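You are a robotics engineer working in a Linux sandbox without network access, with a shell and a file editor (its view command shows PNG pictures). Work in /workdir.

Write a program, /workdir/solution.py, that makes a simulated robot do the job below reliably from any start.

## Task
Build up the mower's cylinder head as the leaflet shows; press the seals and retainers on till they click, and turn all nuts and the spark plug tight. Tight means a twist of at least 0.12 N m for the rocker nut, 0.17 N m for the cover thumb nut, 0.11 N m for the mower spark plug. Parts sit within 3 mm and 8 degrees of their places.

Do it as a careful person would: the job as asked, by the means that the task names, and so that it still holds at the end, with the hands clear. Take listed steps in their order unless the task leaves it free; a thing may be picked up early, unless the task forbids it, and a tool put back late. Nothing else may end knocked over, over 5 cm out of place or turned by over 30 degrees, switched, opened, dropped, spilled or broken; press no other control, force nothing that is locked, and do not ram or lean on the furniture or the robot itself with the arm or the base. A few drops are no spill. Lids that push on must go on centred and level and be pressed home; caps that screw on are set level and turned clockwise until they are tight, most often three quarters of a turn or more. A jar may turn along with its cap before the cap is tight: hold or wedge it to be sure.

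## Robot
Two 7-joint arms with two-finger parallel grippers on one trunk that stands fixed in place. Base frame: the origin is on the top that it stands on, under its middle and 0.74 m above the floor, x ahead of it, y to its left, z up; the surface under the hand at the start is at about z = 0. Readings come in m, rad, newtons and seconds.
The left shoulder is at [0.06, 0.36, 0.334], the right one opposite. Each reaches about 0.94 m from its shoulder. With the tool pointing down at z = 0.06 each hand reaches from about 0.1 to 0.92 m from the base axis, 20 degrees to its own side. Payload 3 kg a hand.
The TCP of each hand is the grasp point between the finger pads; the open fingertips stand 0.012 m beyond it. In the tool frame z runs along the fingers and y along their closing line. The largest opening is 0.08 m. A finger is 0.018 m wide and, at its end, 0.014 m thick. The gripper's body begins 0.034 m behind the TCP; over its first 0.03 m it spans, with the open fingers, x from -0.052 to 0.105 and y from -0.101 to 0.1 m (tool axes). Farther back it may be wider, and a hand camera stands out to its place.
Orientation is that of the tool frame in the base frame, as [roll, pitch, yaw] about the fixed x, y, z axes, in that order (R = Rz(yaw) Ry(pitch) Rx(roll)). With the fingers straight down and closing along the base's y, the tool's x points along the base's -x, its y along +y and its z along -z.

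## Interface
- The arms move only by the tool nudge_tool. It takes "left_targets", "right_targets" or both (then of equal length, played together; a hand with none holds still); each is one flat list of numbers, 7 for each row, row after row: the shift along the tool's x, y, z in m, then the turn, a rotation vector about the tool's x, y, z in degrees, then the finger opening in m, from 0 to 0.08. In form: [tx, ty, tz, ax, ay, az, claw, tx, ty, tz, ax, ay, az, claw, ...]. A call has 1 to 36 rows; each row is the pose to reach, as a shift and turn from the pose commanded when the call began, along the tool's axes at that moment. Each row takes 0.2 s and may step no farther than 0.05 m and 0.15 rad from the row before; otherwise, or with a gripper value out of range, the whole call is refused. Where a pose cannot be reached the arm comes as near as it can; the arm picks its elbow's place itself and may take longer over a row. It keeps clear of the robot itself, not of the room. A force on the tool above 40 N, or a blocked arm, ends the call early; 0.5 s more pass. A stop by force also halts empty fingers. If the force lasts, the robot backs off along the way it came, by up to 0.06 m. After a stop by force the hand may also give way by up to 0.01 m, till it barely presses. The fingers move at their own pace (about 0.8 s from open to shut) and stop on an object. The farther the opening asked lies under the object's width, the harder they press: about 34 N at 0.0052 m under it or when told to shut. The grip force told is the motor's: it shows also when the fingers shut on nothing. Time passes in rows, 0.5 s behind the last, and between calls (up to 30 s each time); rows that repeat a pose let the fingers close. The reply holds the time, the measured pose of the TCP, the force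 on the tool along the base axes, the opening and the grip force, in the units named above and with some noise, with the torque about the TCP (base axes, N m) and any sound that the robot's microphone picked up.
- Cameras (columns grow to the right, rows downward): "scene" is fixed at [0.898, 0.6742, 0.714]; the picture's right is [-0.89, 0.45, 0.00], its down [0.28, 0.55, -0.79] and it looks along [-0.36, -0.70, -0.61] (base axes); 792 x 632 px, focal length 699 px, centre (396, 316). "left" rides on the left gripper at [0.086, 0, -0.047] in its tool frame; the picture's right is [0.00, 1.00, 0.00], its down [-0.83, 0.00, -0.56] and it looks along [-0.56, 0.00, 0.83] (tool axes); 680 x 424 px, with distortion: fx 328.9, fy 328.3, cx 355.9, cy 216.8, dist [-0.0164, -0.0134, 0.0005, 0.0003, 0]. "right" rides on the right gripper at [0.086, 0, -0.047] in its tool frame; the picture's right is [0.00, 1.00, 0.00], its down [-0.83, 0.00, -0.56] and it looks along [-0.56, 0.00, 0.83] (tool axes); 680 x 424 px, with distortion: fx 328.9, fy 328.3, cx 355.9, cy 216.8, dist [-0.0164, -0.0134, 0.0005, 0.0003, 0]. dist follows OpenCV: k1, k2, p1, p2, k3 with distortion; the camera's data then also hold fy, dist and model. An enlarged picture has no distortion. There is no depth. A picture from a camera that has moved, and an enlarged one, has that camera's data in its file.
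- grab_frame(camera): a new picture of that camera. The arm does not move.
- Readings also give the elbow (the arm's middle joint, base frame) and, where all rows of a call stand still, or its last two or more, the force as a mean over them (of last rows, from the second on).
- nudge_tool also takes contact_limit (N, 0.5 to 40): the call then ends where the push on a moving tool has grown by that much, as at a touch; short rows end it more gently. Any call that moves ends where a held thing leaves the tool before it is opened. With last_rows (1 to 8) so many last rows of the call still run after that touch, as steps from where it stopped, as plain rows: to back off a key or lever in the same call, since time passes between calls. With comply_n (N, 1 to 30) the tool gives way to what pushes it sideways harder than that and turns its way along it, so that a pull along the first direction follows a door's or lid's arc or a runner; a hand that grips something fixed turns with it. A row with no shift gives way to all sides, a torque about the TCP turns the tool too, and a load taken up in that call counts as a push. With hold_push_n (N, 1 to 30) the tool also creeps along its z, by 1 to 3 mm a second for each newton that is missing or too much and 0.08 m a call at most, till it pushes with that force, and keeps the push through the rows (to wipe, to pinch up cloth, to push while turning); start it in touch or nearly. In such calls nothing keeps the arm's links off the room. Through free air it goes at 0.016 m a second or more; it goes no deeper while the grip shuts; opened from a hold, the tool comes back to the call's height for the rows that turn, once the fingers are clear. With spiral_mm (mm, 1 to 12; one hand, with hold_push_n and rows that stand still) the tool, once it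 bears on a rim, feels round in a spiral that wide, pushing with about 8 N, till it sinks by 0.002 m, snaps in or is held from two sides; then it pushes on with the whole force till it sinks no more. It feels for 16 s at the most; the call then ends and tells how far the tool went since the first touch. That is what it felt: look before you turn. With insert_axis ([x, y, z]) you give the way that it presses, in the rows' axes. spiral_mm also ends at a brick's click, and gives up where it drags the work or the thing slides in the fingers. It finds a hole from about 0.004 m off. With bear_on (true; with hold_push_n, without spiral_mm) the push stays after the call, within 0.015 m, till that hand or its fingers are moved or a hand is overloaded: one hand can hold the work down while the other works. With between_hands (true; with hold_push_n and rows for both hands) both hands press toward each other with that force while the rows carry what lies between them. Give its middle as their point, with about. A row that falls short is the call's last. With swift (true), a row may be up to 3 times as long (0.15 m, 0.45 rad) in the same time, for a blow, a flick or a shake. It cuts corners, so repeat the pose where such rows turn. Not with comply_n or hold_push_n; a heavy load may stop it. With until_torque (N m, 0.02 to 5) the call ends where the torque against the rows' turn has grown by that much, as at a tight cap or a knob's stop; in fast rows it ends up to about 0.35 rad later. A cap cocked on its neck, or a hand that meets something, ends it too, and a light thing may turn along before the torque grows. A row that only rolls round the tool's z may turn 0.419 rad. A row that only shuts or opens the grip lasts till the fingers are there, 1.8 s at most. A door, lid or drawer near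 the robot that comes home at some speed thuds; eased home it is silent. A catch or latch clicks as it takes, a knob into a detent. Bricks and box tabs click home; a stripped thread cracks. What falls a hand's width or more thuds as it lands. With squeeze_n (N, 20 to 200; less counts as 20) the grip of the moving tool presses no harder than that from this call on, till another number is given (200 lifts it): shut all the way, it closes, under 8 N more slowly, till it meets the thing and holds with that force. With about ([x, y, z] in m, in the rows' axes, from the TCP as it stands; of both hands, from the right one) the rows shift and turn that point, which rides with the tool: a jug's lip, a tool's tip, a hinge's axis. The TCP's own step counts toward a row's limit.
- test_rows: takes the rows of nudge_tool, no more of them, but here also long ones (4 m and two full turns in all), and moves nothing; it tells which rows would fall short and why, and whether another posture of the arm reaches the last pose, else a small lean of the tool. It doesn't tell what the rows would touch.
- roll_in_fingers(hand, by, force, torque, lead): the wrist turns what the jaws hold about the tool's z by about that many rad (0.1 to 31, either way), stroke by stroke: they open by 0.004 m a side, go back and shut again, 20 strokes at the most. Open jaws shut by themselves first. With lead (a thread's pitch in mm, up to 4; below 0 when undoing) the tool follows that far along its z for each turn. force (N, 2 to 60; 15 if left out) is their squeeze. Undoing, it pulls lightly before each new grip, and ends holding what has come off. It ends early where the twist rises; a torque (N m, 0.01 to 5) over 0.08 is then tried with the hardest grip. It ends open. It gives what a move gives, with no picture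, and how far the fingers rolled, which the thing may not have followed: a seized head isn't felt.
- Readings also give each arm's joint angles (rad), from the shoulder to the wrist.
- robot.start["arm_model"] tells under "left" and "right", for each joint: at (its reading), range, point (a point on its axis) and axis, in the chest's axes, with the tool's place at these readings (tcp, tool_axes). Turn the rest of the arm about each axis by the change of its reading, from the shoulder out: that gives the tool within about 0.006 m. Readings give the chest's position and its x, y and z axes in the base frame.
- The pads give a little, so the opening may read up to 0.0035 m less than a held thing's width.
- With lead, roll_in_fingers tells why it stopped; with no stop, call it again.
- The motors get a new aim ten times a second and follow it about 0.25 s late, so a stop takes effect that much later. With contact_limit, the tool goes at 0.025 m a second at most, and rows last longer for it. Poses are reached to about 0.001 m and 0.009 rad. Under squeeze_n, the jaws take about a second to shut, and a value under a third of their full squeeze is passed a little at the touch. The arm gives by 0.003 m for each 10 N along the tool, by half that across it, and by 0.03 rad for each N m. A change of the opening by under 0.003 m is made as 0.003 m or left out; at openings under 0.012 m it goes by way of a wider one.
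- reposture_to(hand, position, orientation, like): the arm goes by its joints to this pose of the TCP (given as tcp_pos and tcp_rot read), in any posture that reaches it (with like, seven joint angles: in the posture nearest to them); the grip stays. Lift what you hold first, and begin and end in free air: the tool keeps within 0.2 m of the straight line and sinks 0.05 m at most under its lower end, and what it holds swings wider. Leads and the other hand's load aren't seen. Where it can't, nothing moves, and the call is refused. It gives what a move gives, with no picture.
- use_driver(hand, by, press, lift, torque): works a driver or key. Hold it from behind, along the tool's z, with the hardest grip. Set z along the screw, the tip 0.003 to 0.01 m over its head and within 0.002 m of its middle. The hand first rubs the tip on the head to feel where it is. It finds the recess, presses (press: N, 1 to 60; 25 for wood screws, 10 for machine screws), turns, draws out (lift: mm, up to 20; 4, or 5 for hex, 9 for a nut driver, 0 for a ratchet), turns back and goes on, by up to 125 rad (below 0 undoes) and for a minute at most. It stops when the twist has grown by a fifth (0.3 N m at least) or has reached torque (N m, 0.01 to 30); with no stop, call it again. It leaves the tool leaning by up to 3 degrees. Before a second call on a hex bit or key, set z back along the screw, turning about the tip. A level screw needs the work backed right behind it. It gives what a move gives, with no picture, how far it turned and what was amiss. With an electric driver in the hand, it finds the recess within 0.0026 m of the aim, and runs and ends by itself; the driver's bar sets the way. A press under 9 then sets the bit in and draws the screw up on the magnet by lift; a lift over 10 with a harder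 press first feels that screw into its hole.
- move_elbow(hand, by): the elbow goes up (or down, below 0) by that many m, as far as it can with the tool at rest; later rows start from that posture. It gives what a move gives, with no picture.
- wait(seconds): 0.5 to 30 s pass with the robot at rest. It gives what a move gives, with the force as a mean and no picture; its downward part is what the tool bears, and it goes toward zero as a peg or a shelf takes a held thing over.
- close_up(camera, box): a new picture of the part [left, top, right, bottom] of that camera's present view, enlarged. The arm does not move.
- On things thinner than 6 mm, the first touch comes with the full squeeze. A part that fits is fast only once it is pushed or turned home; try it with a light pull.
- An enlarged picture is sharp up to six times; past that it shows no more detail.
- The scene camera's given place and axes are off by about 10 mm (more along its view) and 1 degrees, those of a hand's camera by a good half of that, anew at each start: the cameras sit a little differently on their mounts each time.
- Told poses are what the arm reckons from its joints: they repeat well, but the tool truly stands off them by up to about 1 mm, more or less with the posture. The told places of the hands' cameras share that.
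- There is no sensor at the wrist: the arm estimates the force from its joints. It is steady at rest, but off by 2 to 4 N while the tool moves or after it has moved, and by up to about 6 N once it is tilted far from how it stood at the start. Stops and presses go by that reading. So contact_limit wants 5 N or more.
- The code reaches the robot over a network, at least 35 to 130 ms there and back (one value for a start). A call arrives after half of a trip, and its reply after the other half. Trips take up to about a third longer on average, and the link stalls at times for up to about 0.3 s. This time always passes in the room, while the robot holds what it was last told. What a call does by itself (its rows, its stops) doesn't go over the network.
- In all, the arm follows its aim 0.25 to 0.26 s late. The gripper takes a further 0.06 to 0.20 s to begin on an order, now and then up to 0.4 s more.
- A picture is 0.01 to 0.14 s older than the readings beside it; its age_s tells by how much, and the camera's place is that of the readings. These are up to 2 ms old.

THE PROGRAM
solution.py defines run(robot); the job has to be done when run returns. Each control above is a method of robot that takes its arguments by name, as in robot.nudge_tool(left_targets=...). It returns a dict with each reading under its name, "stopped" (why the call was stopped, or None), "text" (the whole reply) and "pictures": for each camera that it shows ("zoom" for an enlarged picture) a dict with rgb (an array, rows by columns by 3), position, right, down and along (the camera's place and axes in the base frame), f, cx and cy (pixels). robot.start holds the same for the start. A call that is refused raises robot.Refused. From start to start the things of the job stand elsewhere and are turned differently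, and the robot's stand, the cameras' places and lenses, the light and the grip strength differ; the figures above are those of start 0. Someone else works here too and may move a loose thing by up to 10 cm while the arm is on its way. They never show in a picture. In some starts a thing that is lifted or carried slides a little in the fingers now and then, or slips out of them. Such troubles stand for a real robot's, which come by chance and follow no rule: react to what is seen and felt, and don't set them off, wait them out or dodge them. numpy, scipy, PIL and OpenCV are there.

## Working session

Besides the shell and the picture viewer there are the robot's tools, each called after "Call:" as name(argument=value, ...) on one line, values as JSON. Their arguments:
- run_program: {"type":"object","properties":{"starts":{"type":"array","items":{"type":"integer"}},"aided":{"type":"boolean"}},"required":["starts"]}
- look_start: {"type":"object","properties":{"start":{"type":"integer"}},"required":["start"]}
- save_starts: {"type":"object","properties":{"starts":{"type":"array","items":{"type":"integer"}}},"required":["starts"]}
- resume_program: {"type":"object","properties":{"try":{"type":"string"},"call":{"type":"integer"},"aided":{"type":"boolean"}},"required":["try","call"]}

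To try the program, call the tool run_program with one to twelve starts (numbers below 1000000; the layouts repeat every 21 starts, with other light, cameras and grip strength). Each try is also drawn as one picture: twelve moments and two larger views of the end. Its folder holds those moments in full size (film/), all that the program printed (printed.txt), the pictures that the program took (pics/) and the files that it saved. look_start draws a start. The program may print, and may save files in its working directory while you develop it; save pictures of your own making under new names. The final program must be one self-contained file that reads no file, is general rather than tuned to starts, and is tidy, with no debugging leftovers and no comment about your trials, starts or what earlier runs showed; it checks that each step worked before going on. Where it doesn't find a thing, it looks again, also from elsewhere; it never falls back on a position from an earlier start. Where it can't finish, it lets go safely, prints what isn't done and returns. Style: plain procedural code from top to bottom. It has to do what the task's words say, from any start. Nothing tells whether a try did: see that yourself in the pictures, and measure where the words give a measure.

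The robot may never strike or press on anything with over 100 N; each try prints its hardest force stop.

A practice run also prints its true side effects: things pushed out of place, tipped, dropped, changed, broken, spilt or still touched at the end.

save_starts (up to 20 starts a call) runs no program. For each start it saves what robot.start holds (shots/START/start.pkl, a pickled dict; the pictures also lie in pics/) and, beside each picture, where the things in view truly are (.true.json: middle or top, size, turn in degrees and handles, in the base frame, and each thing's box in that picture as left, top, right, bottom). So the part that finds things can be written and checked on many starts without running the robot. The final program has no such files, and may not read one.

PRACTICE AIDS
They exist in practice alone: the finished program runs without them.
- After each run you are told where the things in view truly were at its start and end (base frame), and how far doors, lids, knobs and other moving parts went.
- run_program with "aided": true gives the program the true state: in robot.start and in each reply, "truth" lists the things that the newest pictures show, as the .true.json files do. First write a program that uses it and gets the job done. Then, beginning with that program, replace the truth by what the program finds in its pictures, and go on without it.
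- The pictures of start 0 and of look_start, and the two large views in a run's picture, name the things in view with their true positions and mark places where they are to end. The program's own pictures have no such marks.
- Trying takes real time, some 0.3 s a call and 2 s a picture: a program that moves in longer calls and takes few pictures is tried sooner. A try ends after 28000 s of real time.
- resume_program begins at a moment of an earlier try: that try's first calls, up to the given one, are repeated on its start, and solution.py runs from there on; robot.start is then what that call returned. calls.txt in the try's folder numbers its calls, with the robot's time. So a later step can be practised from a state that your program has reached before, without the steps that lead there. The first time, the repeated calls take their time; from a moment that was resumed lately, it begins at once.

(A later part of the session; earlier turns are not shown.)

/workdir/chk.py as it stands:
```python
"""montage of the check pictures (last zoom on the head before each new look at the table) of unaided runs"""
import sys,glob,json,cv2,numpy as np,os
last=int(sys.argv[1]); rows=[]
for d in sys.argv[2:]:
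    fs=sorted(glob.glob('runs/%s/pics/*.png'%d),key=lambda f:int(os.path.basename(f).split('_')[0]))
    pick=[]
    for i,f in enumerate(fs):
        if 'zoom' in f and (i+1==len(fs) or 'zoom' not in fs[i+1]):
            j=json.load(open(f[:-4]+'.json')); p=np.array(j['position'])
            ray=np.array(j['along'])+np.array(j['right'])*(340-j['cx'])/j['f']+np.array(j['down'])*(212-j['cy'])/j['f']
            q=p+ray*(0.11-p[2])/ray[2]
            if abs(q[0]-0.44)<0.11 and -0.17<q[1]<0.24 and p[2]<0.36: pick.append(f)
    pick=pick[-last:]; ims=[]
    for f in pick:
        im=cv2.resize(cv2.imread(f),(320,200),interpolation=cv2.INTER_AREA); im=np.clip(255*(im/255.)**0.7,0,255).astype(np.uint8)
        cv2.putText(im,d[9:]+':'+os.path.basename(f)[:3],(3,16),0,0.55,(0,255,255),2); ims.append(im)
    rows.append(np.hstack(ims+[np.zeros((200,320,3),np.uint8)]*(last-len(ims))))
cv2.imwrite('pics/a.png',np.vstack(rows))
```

Call:
run_program(starts=[86,87,88,89,90,91,92,93,94,95])

```text
start 86: the program ran to its end; ended at 1559 s after 746 calls; force stops 1, the hardest at 40 N; side effects: none; picture: runs/042_start86/film.png
truly, at the start (base frame, m): valve spring middle [0.556, 0.104, 0.015], turned 85.0 degrees; pushrod middle [0.232, 0.251, 0.055], turned 65.0 degrees; rocker arm middle [0.642, 0.314, 0.01], turned 90.0 degrees; valve spring middle [0.45, 0.162, 0.015], turned 82.0 degrees; pushrod middle [0.25, 0.289, 0.055], turned 65.0 degrees; rocker arm middle [0.548, 0.332, 0.01], turned 80.0 degrees; guide plate middle [0.639, 0.049, 0.01], turned 111.0 degrees; cork gasket middle [0.422, -0.308, 0.018], turned 100.0 degrees; rocker cover middle [0.597, -0.269, 0.049], turned 104.0 degrees; stem seal middle [0.64, 0.181, 0.006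], turned 99.0 degrees; spring retainer middle [0.496, 0.154, 0.005], turned 126.0 degrees; rocker nut middle [0.342, 0.274, 0.008], turned 108.0 degrees; cover thumb nut middle [0.618, -0.03, 0.016], turned 109.0 degrees; stem seal middle [0.546, 0.182, 0.006], turned 92.0 degrees; spring retainer middle [0.535, 0.275, 0.005], turned 67.0 degrees; rocker nut middle [0.514, 0.378, 0.008], turned 51.0 degrees
truly, at the end (base frame, m): cork gasket middle [0.415, 0.039, 0.087], turned -90.0 degrees; rocker cover middle [0.415, 0.041, 0.137], turned 90.0 degrees; cover thumb nut middle [0.415, 0.12, 0.109], turned 85.0 degrees; cover thumb nut middle [0.415, -0.04, 0.109], turned 37.0 degrees; mower spark plug middle [0.509, 0.04, 0.084], turned 120.0 degrees; ribbed board middle [0.422, -0.308, 0.008], turned 100.0 degrees
The cylinder head is built up.

start 87: the program ran to its end; ended at 1903 s after 928 calls; force stops 1, the hardest at 40 N; side effects: none; picture: runs/042_start87/film.png
truly, at the start (base frame, m): valve spring middle [0.454, 0.291, 0.015], turned 81.0 degrees; pushrod middle [0.364, 0.28, 0.055], turned 81.0 degrees; rocker arm middle [0.566, 0.309, 0.01], turned 105.0 degrees; valve spring middle [0.582, 0.257, 0.015], turned 104.0 degrees; pushrod middle [0.371, 0.321, 0.055], turned 81.0 degrees; rocker arm middle [0.457, 0.456, 0.01], turned 115.0 degrees; guide plate middle [0.575, 0.051, 0.01], turned 114.0 degrees; cork gasket middle [0.41, -0.27, 0.018], turned 90.0 degrees; rocker cover middle [0.585, -0.26, 0.049], turned 115.0 degrees; stem seal middle [0.563, 0.123, 0.006], turned 118.0 degrees; spring retainer middle [0.638, 0.146, 0.005], turned 72.0 degrees; rocker nut middle [0.449, 0.234, 0.008],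 turned 91.0 degrees; cover thumb nut middle [0.548, -0.067, 0.016], turned 62.0 degrees; stem seal middle [0.496, 0.156, 0.006], turned 57.0 degrees; spring retainer middle [0.519, 0.213, 0.005], turned 61.0 degrees; rocker nut middle [0.516, 0.378, 0.008], turned 87.0 degrees
truly, at the end (base frame, m): cork gasket middle [0.415, 0.04, 0.087], turned 90.0 degrees; rocker cover middle [0.415, 0.04, 0.137], turned 90.0 degrees; cover thumb nut middle [0.415, 0.12, 0.109], turned 11.0 degrees; cover thumb nut middle [0.415, -0.04, 0.109], turned 99.0 degrees; mower spark plug middle [0.509, 0.04, 0.084], turned 149.0 degrees; drilled block middle [0.372, 0.331, 0.018], turned 81.0 degrees; ribbed board middle [0.41, -0.27, 0.008], turned 90.0 degrees
Setback in fitting the rocker: stopped in row 4 (left hand): the held thing left the tool.
Setback in fitting the rocker: the rocker is no longer where it was.
Setback in fitting the gasket: the cover is not in the hand.
The cylinder head is built up.

start 88: the program ran to its end; ended at 1870 s after 934 calls; force stops 0; side effects: none; picture: runs/042_start88/film.png
truly, at the start (base frame, m): valve spring middle [0.463, 0.083, 0.015], turned 90.0 degrees; pushrod middle [0.354, 0.126, 0.055], turned 71.0 degrees; rocker arm middle [0.592, 0.222, 0.01], turned 57.0 degrees; valve spring middle [0.572, 0.064, 0.015], turned 102.0 degrees; pushrod middle [0.368, 0.166, 0.055], turned 71.0 degrees; rocker arm middle [0.54, 0.289, 0.01], turned 112.0 degrees; guide plate middle [0.64, 0.022, 0.01], turned 105.0 degrees; cork gasket middle [0.405, -0.333, 0.018], turned 57.0 degrees; rocker cover middle [0.623, -0.34, 0.049], turned 89.0 degrees; stem seal middle [0.639, 0.102, 0.006], turned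 97.0 degrees; spring retainer middle [0.527, 0.094, 0.005], turned 79.0 degrees; rocker nut middle [0.489, 0.2, 0.008], turned 127.0 degrees; cover thumb nut middle [0.576, -0.161, 0.016], turned 111.0 degrees; stem seal middle [0.529, 0.198, 0.006], turned 96.0 degrees; spring retainer middle [0.461, 0.155, 0.005], turned 63.0 degrees; rocker nut middle [0.445, 0.266, 0.008], turned 61.0 degrees
truly, at the end (base frame, m): cork gasket middle [0.415, -0.061, 0.087], turned 90.0 degrees; rocker cover middle [0.415, -0.059, 0.137], turned 90.0 degrees; cover thumb nut middle [0.415, 0.02, 0.109], turned 91.0 degrees; cover thumb nut middle [0.415, -0.14, 0.109], turned 3.0 degrees; mower spark plug middle [0.509, -0.06, 0.084], turned 161.0 degrees; ribbed board middle [0.405, -0.333, 0.008], turned 57.0 degrees
Setback in fitting the rocker: stopped in row 4 (left hand): the held thing left the tool.
Setback in fitting the rocker: the fingers did not close on the rocker.
Setback in fitting the rocker: the rocker is not in the hand.
The cylinder head is built up.

start 89: the program ran to its end; ended at 1867 s after 909 calls; force stops 0; side effects: none; picture: runs/042_start89/film.png
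truly, at the start (base frame, m): valve spring middle [0.623, 0.067, 0.015], turned 84.0 degrees; pushrod middle [0.308, 0.287, 0.055], turned 111.0 degrees; rocker arm middle [0.537, 0.326, 0.01], turned 83.0 degrees; valve spring middle [0.557, 0.249, 0.015], turned 98.0 degrees; pushrod middle [0.293, 0.326, 0.055], turned 111.0 degrees; rocker arm middle [0.602, 0.37, 0.01], turned 94.0 degrees; guide plate middle [0.597, -0.024, 0.01], turned 78.0 degrees; cork gasket middle [0.407, -0.235, 0.018], turned 77.0 degrees; rocker cover middle [0.584, -0.302, 0.049], turned 78.0 degrees; stem seal middle [0.489, 0.148, 0.006], turned 61.0 degrees; spring retainer middle [0.601, 0.119, 0.005], turned 122.0 degrees; rocker nut middle [0.498, 0.246, 0.008], turned 69.0 degrees; cover thumb nut middle [0.62, -0.136, 0.016], turned 105.0 degrees; stem seal middle [0.618, 0.224, 0.006], turned 80.0 degrees; spring retainer middle [0.563, 0.192, 0.005], turned 97.0 degrees; rocker nut middle [0.479, 0.428, 0.008], turned 105.0 degrees
truly, at the end (base frame, m): cork gasket middle [0.414, 0.039, 0.087], turned 90.0 degrees; rocker cover middle [0.415, 0.041, 0.137], turned 90.0 degrees; cover thumb nut middle [0.415, 0.12, 0.109], turned 100.0 degrees; mower spark plug middle [0.509, 0.04, 0.084], turned 160.0 degrees; drilled block middle [0.289, 0.334, 0.018], turned 111.0 degrees
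Setback in fitting the spring: stopped in row 10 (left hand): the held thing left the tool.
Setback in fitting the spring: stopped in row 11 (left hand): the held thing left the tool.
Setback in fitting the rocker nut: the rocker nut is not in the hand.
The cylinder head is built up.

start 90: the program ran to its end; ended at 1473 s after 726 calls; force stops 0; side effects: none; picture: runs/042_start90/film.png
truly, at the start (base frame, m): valve spring middle [0.641, 0.022, 0.015], turned 75.0 degrees; pushrod middle [0.336, 0.286, 0.055], turned 62.0 degrees; rocker arm middle [0.588, 0.244, 0.01], turned 86.0 degrees; valve spring middle [0.556, 0.039, 0.015], turned 101.0 degrees; pushrod middle [0.356, 0.323, 0.055], turned 62.0 degrees; rocker arm middle [0.568, 0.334, 0.01], turned 86.0 degrees; guide plate middle [0.594, -0.117, 0.01], turned 123.0 degrees; cork gasket middle [0.369, -0.382, 0.018], turned 58.0 degrees; rocker cover middle [0.595, -0.373, 0.049], turned 79.0 degrees; stem seal middle [0.665, 0.127, 0.006], turned 102.0 degrees; spring retainer middle [0.418, 0.125, 0.005], turned 73.0 degrees; rocker nut middle [0.545, 0.146, 0.008], turned 128.0 degrees; cover thumb nut middle [0.521, -0.216, 0.016], turned 116.0 degrees; stem seal middle [0.614, 0.115, 0.006], turned 67.0 degrees; spring retainer middle [0.436, 0.182, 0.005], turned 117.0 degrees; rocker nut middle [0.592, 0.172, 0.008], turned 80.0 degrees
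truly, at the end (base frame, m): cork gasket middle [0.416, -0.061, 0.087], turned 90.0 degrees; rocker cover middle [0.415, -0.059, 0.137], turned 90.0 degrees; cover thumb nut middle [0.415, -0.14, 0.109], turned 77.0 degrees; cover thumb nut middle [0.415, 0.02, 0.109], turned 108.0 degrees; mower spark plug middle [0.509, -0.06, 0.084], turned 125.0 degrees; ribbed board middle [0.369, -0.382, 0.008], turned 58.0 degrees; drilled block middle [0.359, 0.332, 0.018], turned 62.0 degrees
The cylinder head is built up.

start 91: the program ran to its end; ended at 1483 s after 718 calls; force stops 1, the hardest at 40 N; side effects: none; picture: runs/042_start91/film.png
truly, at the start (base frame, m): valve spring middle [0.449, 0.288, 0.015], turned 118.0 degrees; pushrod middle [0.321, 0.36, 0.055], turned 58.0 degrees; rocker arm middle [0.543, 0.344, 0.01], turned 88.0 degrees; valve spring middle [0.633, 0.149, 0.015], turned 75.0 degrees; pushrod middle [0.343, 0.396, 0.055], turned 58.0 degrees; rocker arm middle [0.549, 0.418, 0.01], turned 94.0 degrees; guide plate middle [0.597, 0.075, 0.01], turned 124.0 degrees; cork gasket middle [0.419, -0.314, 0.018], turned 95.0 degrees; rocker cover middle [0.577, -0.292, 0.049], turned 89.0 degrees; stem seal middle [0.51, 0.218, 0.006], turned 108.0 degrees; spring retainer middle [0.434, 0.219, 0.005], turned 60.0 degrees; rocker nut middle [0.387, 0.221, 0.008], turned 89.0 degrees; cover thumb nut middle [0.648, -0.041, 0.016], turned 94.0 degrees; stem seal middle [0.514, 0.176, 0.006], turned 127.0 degrees; spring retainer middle [0.558, 0.263, 0.005], turned 64.0 degrees; rocker nut middle [0.481, 0.38, 0.008], turned 82.0 degrees
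truly, at the end (base frame, m): cork gasket middle [0.415, 0.04, 0.087], turned 90.0 degrees; rocker cover middle [0.415, 0.041, 0.137], turned 90.0 degrees; cover thumb nut middle [0.415, 0.12, 0.109], turned 65.0 degrees; mower spark plug middle [0.509, 0.04, 0.084], turned 110.0 degrees; drilled block middle [0.347, 0.404, 0.018], turned 58.0 degrees; ribbed board middle [0.419, -0.314, 0.008], turned 95.0 degrees
The cylinder head is built up.

start 92: the program ran to its end; ended at 1411 s after 683 calls; force stops 0; side effects: none; picture: runs/042_start92/film.png
truly, at the start (base frame, m): valve spring middle [0.666, 0.014, 0.015], turned 103.0 degrees; pushrod middle [0.42, 0.153, 0.055], turned 88.0 degrees; rocker arm middle [0.599, 0.209, 0.01], turned 79.0 degrees; valve spring middle [0.584, 0.116, 0.015], turned 110.0 degrees; pushrod middle [0.422, 0.195, 0.055], turned 88.0 degrees; rocker arm middle [0.535, 0.328, 0.01], turned 82.0 degrees; guide plate middle [0.592, 0.025, 0.01], turned 64.0 degrees; cork gasket middle [0.34, -0.324, 0.018], turned 111.0 degrees; rocker cover middle [0.583, -0.407, 0.049], turned 85.0 degrees; stem seal middle [0.658, 0.114, 0.006], turned 68.0 degrees; spring retainer middle [0.503, 0.116, 0.005], turned 73.0 degrees; rocker nut middle [0.538, 0.255, 0.008], turned 57.0 degrees; cover thumb nut middle [0.622, -0.263, 0.016], turned 84.0 degrees; stem seal middle [0.654, 0.065, 0.006], turned 63.0 degrees; spring retainer middle [0.498, 0.184, 0.005], turned 95.0 degrees; rocker nut middle [0.481, 0.25, 0.008], turned 56.0 degrees
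truly, at the end (base frame, m): cork gasket middle [0.415, -0.06, 0.087], turned 90.0 degrees; rocker cover middle [0.415, -0.059, 0.137], turned 90.0 degrees; cover thumb nut middle [0.415, -0.14, 0.109], turned 46.0 degrees; cover thumb nut middle [0.415, 0.02, 0.109], turned 97.0 degrees; mower spark plug middle [0.509, -0.06, 0.084], turned 170.0 degrees; ribbed board middle [0.34, -0.324, 0.008], turned 111.0 degrees
Setback in fitting the rocker: the rocker is no longer where it was.
The cylinder head is built up.

start 93: the program ran to its end; ended at 1451 s after 709 calls; force stops 1, the hardest at 42 N; side effects: none; picture: runs/042_start93/film.png
truly, at the start (base frame, m): valve spring middle [0.569, 0.092, 0.015], turned 90.0 degrees; pushrod middle [0.416, 0.173, 0.055], turned 118.0 degrees; rocker arm middle [0.545, 0.233, 0.01], turned 72.0 degrees; valve spring middle [0.655, 0.052, 0.015], turned 67.0 degrees; pushrod middle [0.396, 0.21, 0.055], turned 118.0 degrees; rocker arm middle [0.638, 0.248, 0.01], turned 75.0 degrees; guide plate middle [0.567, -0.003, 0.01], turned 108.0 degrees; cork gasket middle [0.28, -0.284, 0.018], turned 108.0 degrees; rocker cover middle [0.581, -0.405, 0.049], turned 92.0 degrees; stem seal middle [0.528, 0.166, 0.006], turned 102.0 degrees; spring retainer middle [0.477, 0.063, 0.005], turned 96.0 degrees; rocker nut middle [0.565, 0.131, 0.008], turned 71.0 degrees; cover thumb nut middle [0.56, -0.142, 0.016], turned 50.0 degrees; stem seal middle [0.635, 0.115, 0.006], turned 77.0 degrees; spring retainer middle [0.376, 0.08, 0.005], turned 51.0 degrees; rocker nut middle [0.459, 0.325, 0.008], turned 71.0 degrees
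truly, at the end (base frame, m): cork gasket middle [0.416, -0.061, 0.087], turned 90.0 degrees; rocker cover middle [0.415, -0.059, 0.137], turned 90.0 degrees; cover thumb nut middle [0.415, 0.02, 0.109], turned 111.0 degrees; mower spark plug middle [0.509, -0.06, 0.084], turned -148.0 degrees
Setback in fitting the rocker: the rocker is no longer where it was.
The cylinder head is built up.

start 94: the program ran to its end; ended at 1459 s after 736 calls; force stops 1, the hardest at 40 N; side effects: none; picture: runs/042_start94/film.png
truly, at the start (base frame, m): valve spring middle [0.583, 0.216, 0.015], turned 97.0 degrees; pushrod middle [0.277, 0.328, 0.055], turned 86.0 degrees; rocker arm middle [0.632, 0.337, 0.01], turned 76.0 degrees; valve spring middle [0.6, 0.165, 0.015], turned 124.0 degrees; pushrod middle [0.28, 0.37, 0.055], turned 86.0 degrees; rocker arm middle [0.569, 0.424, 0.01], turned 117.0 degrees; guide plate middle [0.612, 0.02, 0.01], turned 59.0 degrees; cork gasket middle [0.411, -0.295, 0.018], turned 83.0 degrees; rocker cover middle [0.574, -0.328, 0.049], turned 80.0 degrees; stem seal middle [0.643, 0.139, 0.006], turned 93.0 degrees; spring retainer middle [0.424, 0.26, 0.005], turned 116.0 degrees; rocker nut middle [0.504, 0.348, 0.008], turned 94.0 degrees; cover thumb nut middle [0.656, -0.082, 0.016], turned 115.0 degrees; stem seal middle [0.648, 0.293, 0.006], turned 88.0 degrees; spring retainer middle [0.418, 0.176, 0.005], turned 67.0 degrees; rocker nut middle [0.486, 0.414, 0.008], turned 72.0 degrees
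truly, at the end (base frame, m): cork gasket middle [0.415, 0.039, 0.087], turned 90.0 degrees; rocker cover middle [0.415, 0.041, 0.137], turned 90.0 degrees; cover thumb nut middle [0.415, 0.12, 0.109], turned 76.0 degrees; cover thumb nut middle [0.415, -0.04, 0.109], turned 42.0 degrees; mower spark plug middle [0.509, 0.04, 0.084], turned 130.0 degrees; drilled block middle [0.279, 0.379, 0.018], turned 87.0 degrees; ribbed board middle [0.411, -0.295, 0.008], turned 83.0 degrees
Setback in fitting the retainer: the retainer is no longer where it was.
The cylinder head is built up.

start 95: the program ran to its end; ended at 1383 s after 673 calls; force stops 1, the hardest at 40 N; side effects: none; picture: runs/042_start95/film.png
truly, at the start (base frame, m): valve spring middle [0.548, 0.114, 0.015], turned 84.0 degrees; pushrod middle [0.368, 0.232, 0.055], turned 106.0 degrees; rocker arm middle [0.549, 0.239, 0.01], turned 101.0 degrees; valve spring middle [0.434, 0.229, 0.015], turned 106.0 degrees; pushrod middle [0.357, 0.272, 0.055], turned 106.0 degrees; rocker arm middle [0.477, 0.346, 0.01], turned 65.0 degrees; guide plate middle [0.608, -0.005, 0.01], turned 78.0 degrees; cork gasket middle [0.36, -0.378, 0.018], turned 116.0 degrees; rocker cover middle [0.583, -0.391, 0.049], turned 68.0 degrees; stem seal middle [0.539, 0.196, 0.006], turned 115.0 degrees; spring retainer middle [0.379, 0.141, 0.005], turned 108.0 degrees; rocker nut middle [0.581, 0.174, 0.008], turned 76.0 degrees; cover thumb nut middle [0.589, -0.159, 0.016], turned 74.0 degrees; stem seal middle [0.491, 0.162, 0.006], turned 121.0 degrees; spring retainer middle [0.493, 0.079, 0.005], turned 62.0 degrees; rocker nut middle [0.543, 0.286, 0.008], turned 76.0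 degrees
truly, at the end (base frame, m): cork gasket middle [0.415, -0.061, 0.087], turned 90.0 degrees; rocker cover middle [0.415, -0.059, 0.137], turned 90.0 degrees; cover thumb nut middle [0.415, 0.02, 0.109], turned 141.0 degrees; mower spark plug middle [0.509, -0.06, 0.084], turned -170.0 degrees; ribbed board middle [0.36, -0.378, 0.008], turned 116.0 degrees; drilled block middle [0.353, 0.281, 0.018], turned 106.0 degrees
The cylinder head is built up.
```

```bash
cd /workdir; cmp solution.py runs/042_start95/solution.py && echo same; python3 chk.py 6 042_start86 042_start87 042_start88 042_start89 042_start90; cp pics/a.png pics/a042_1.png; python3 chk.py 6 042_start91 042_start92 042_start93 042_start94 042_start95; cp pics/a.png pics/a042_2.png; grep -h -c "Not done\|again" runs/042_start*/printed.txt | tr '\n' ' '
```

```text
same
0 0 0 0 0 0 0 0 0 0 
```

View /workdir/pics/a042_1.png

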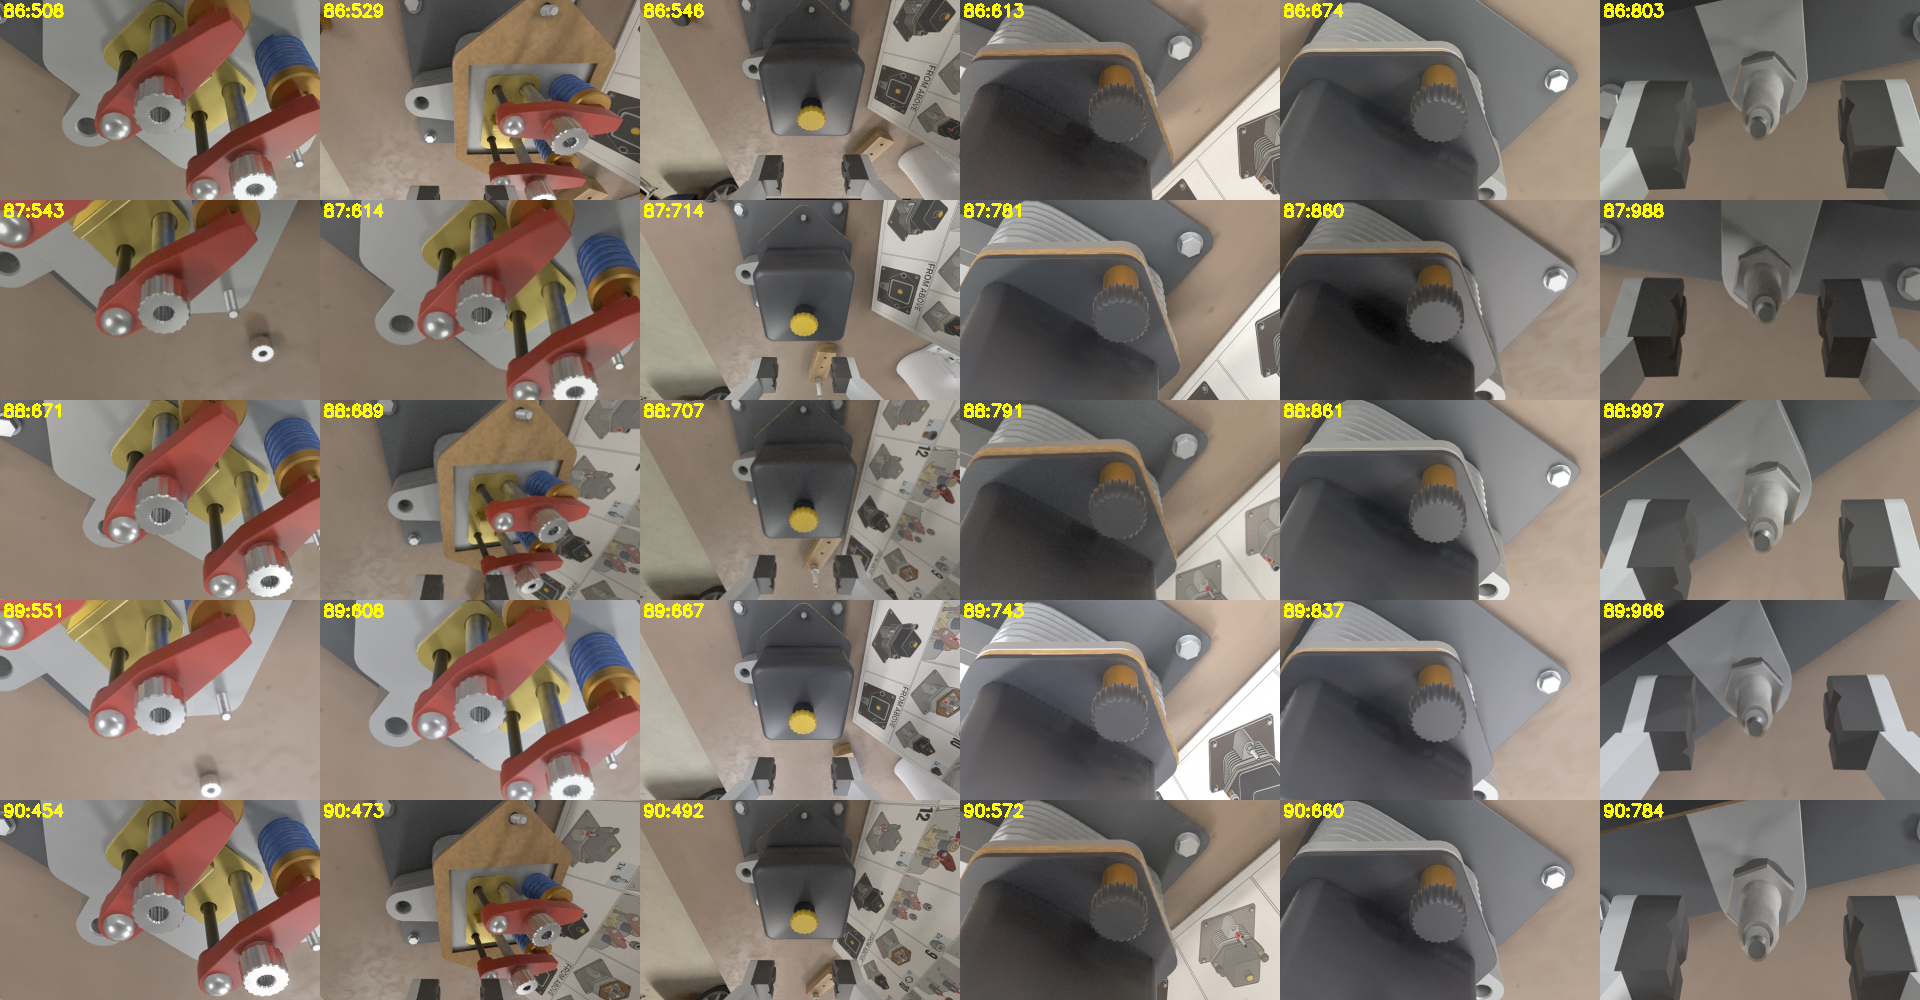

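View /workdir/pics/a042_2.png

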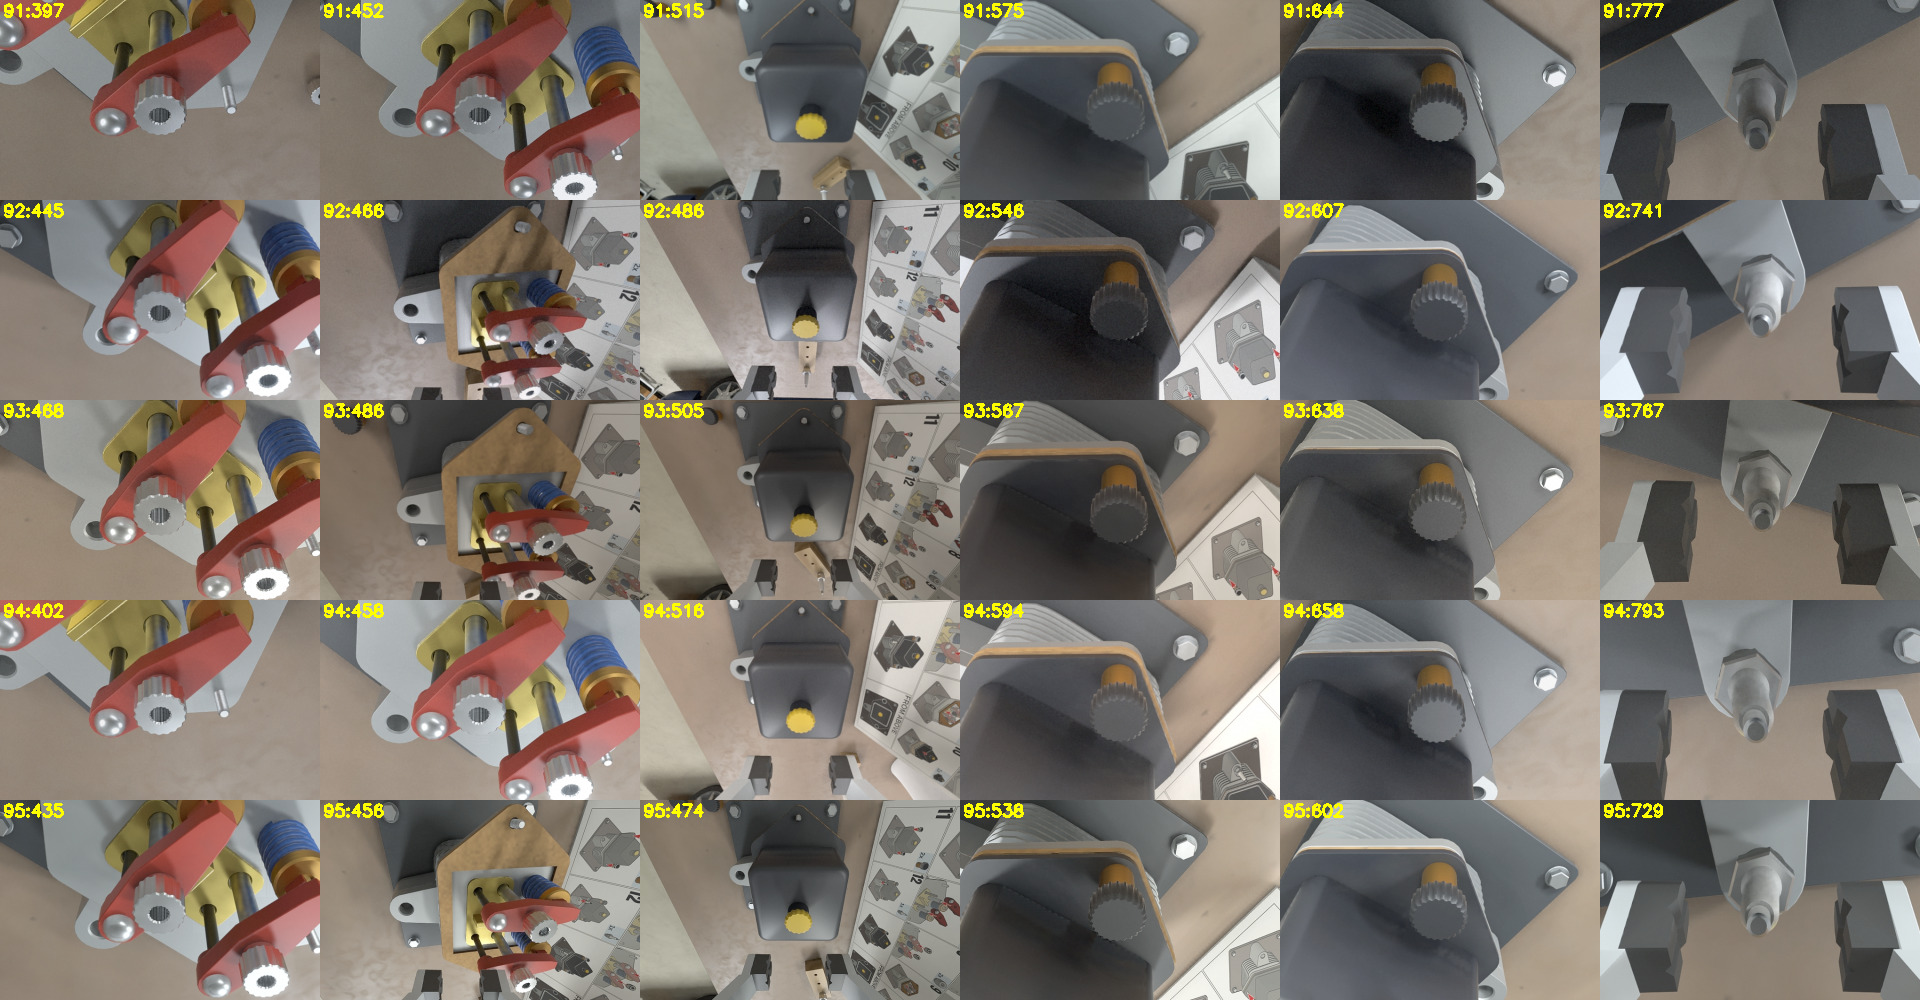

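View /workdir/runs/042_start87/film.png

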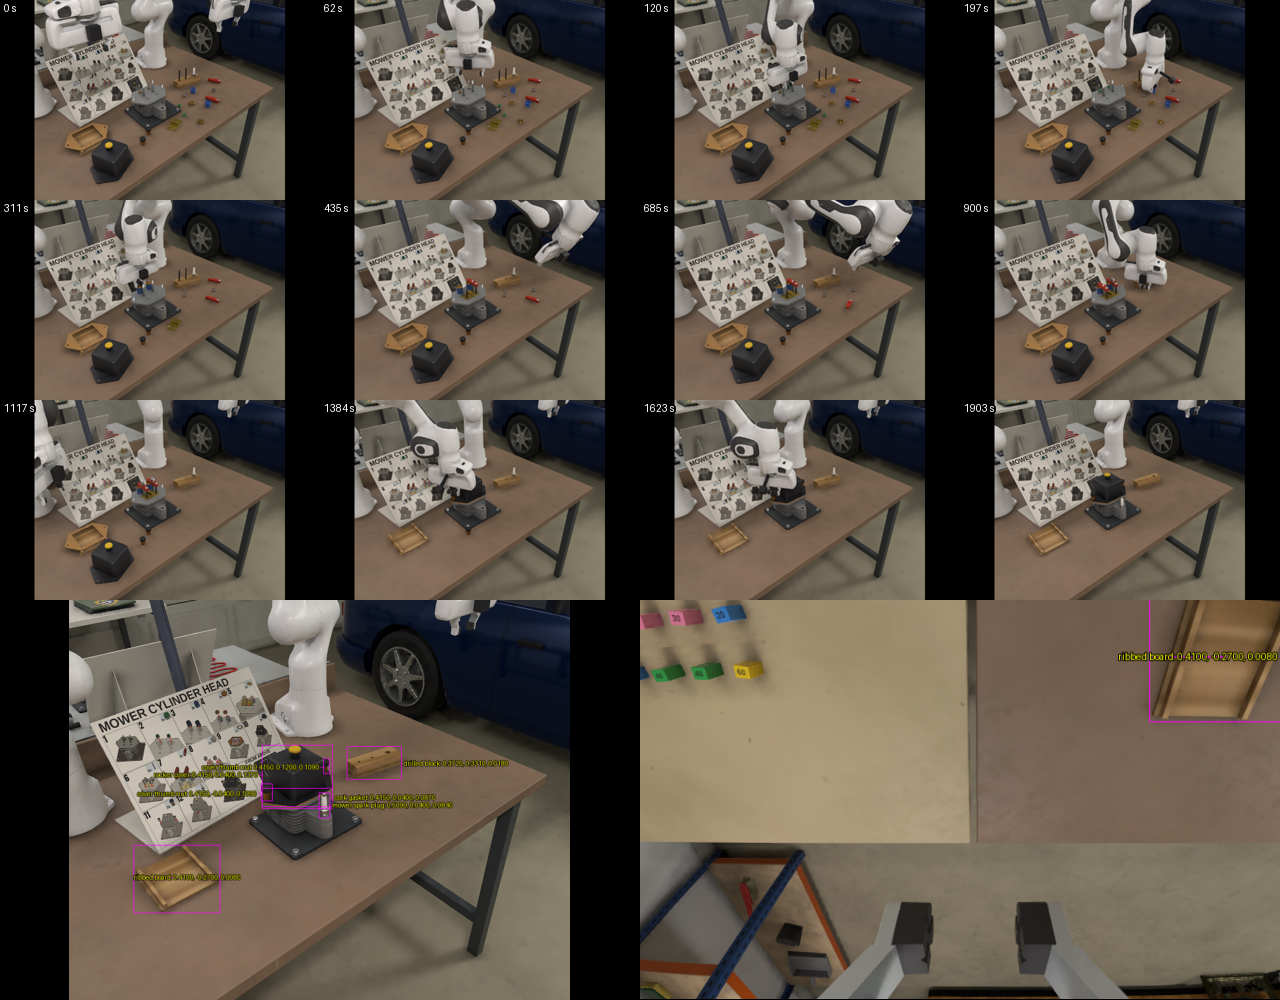

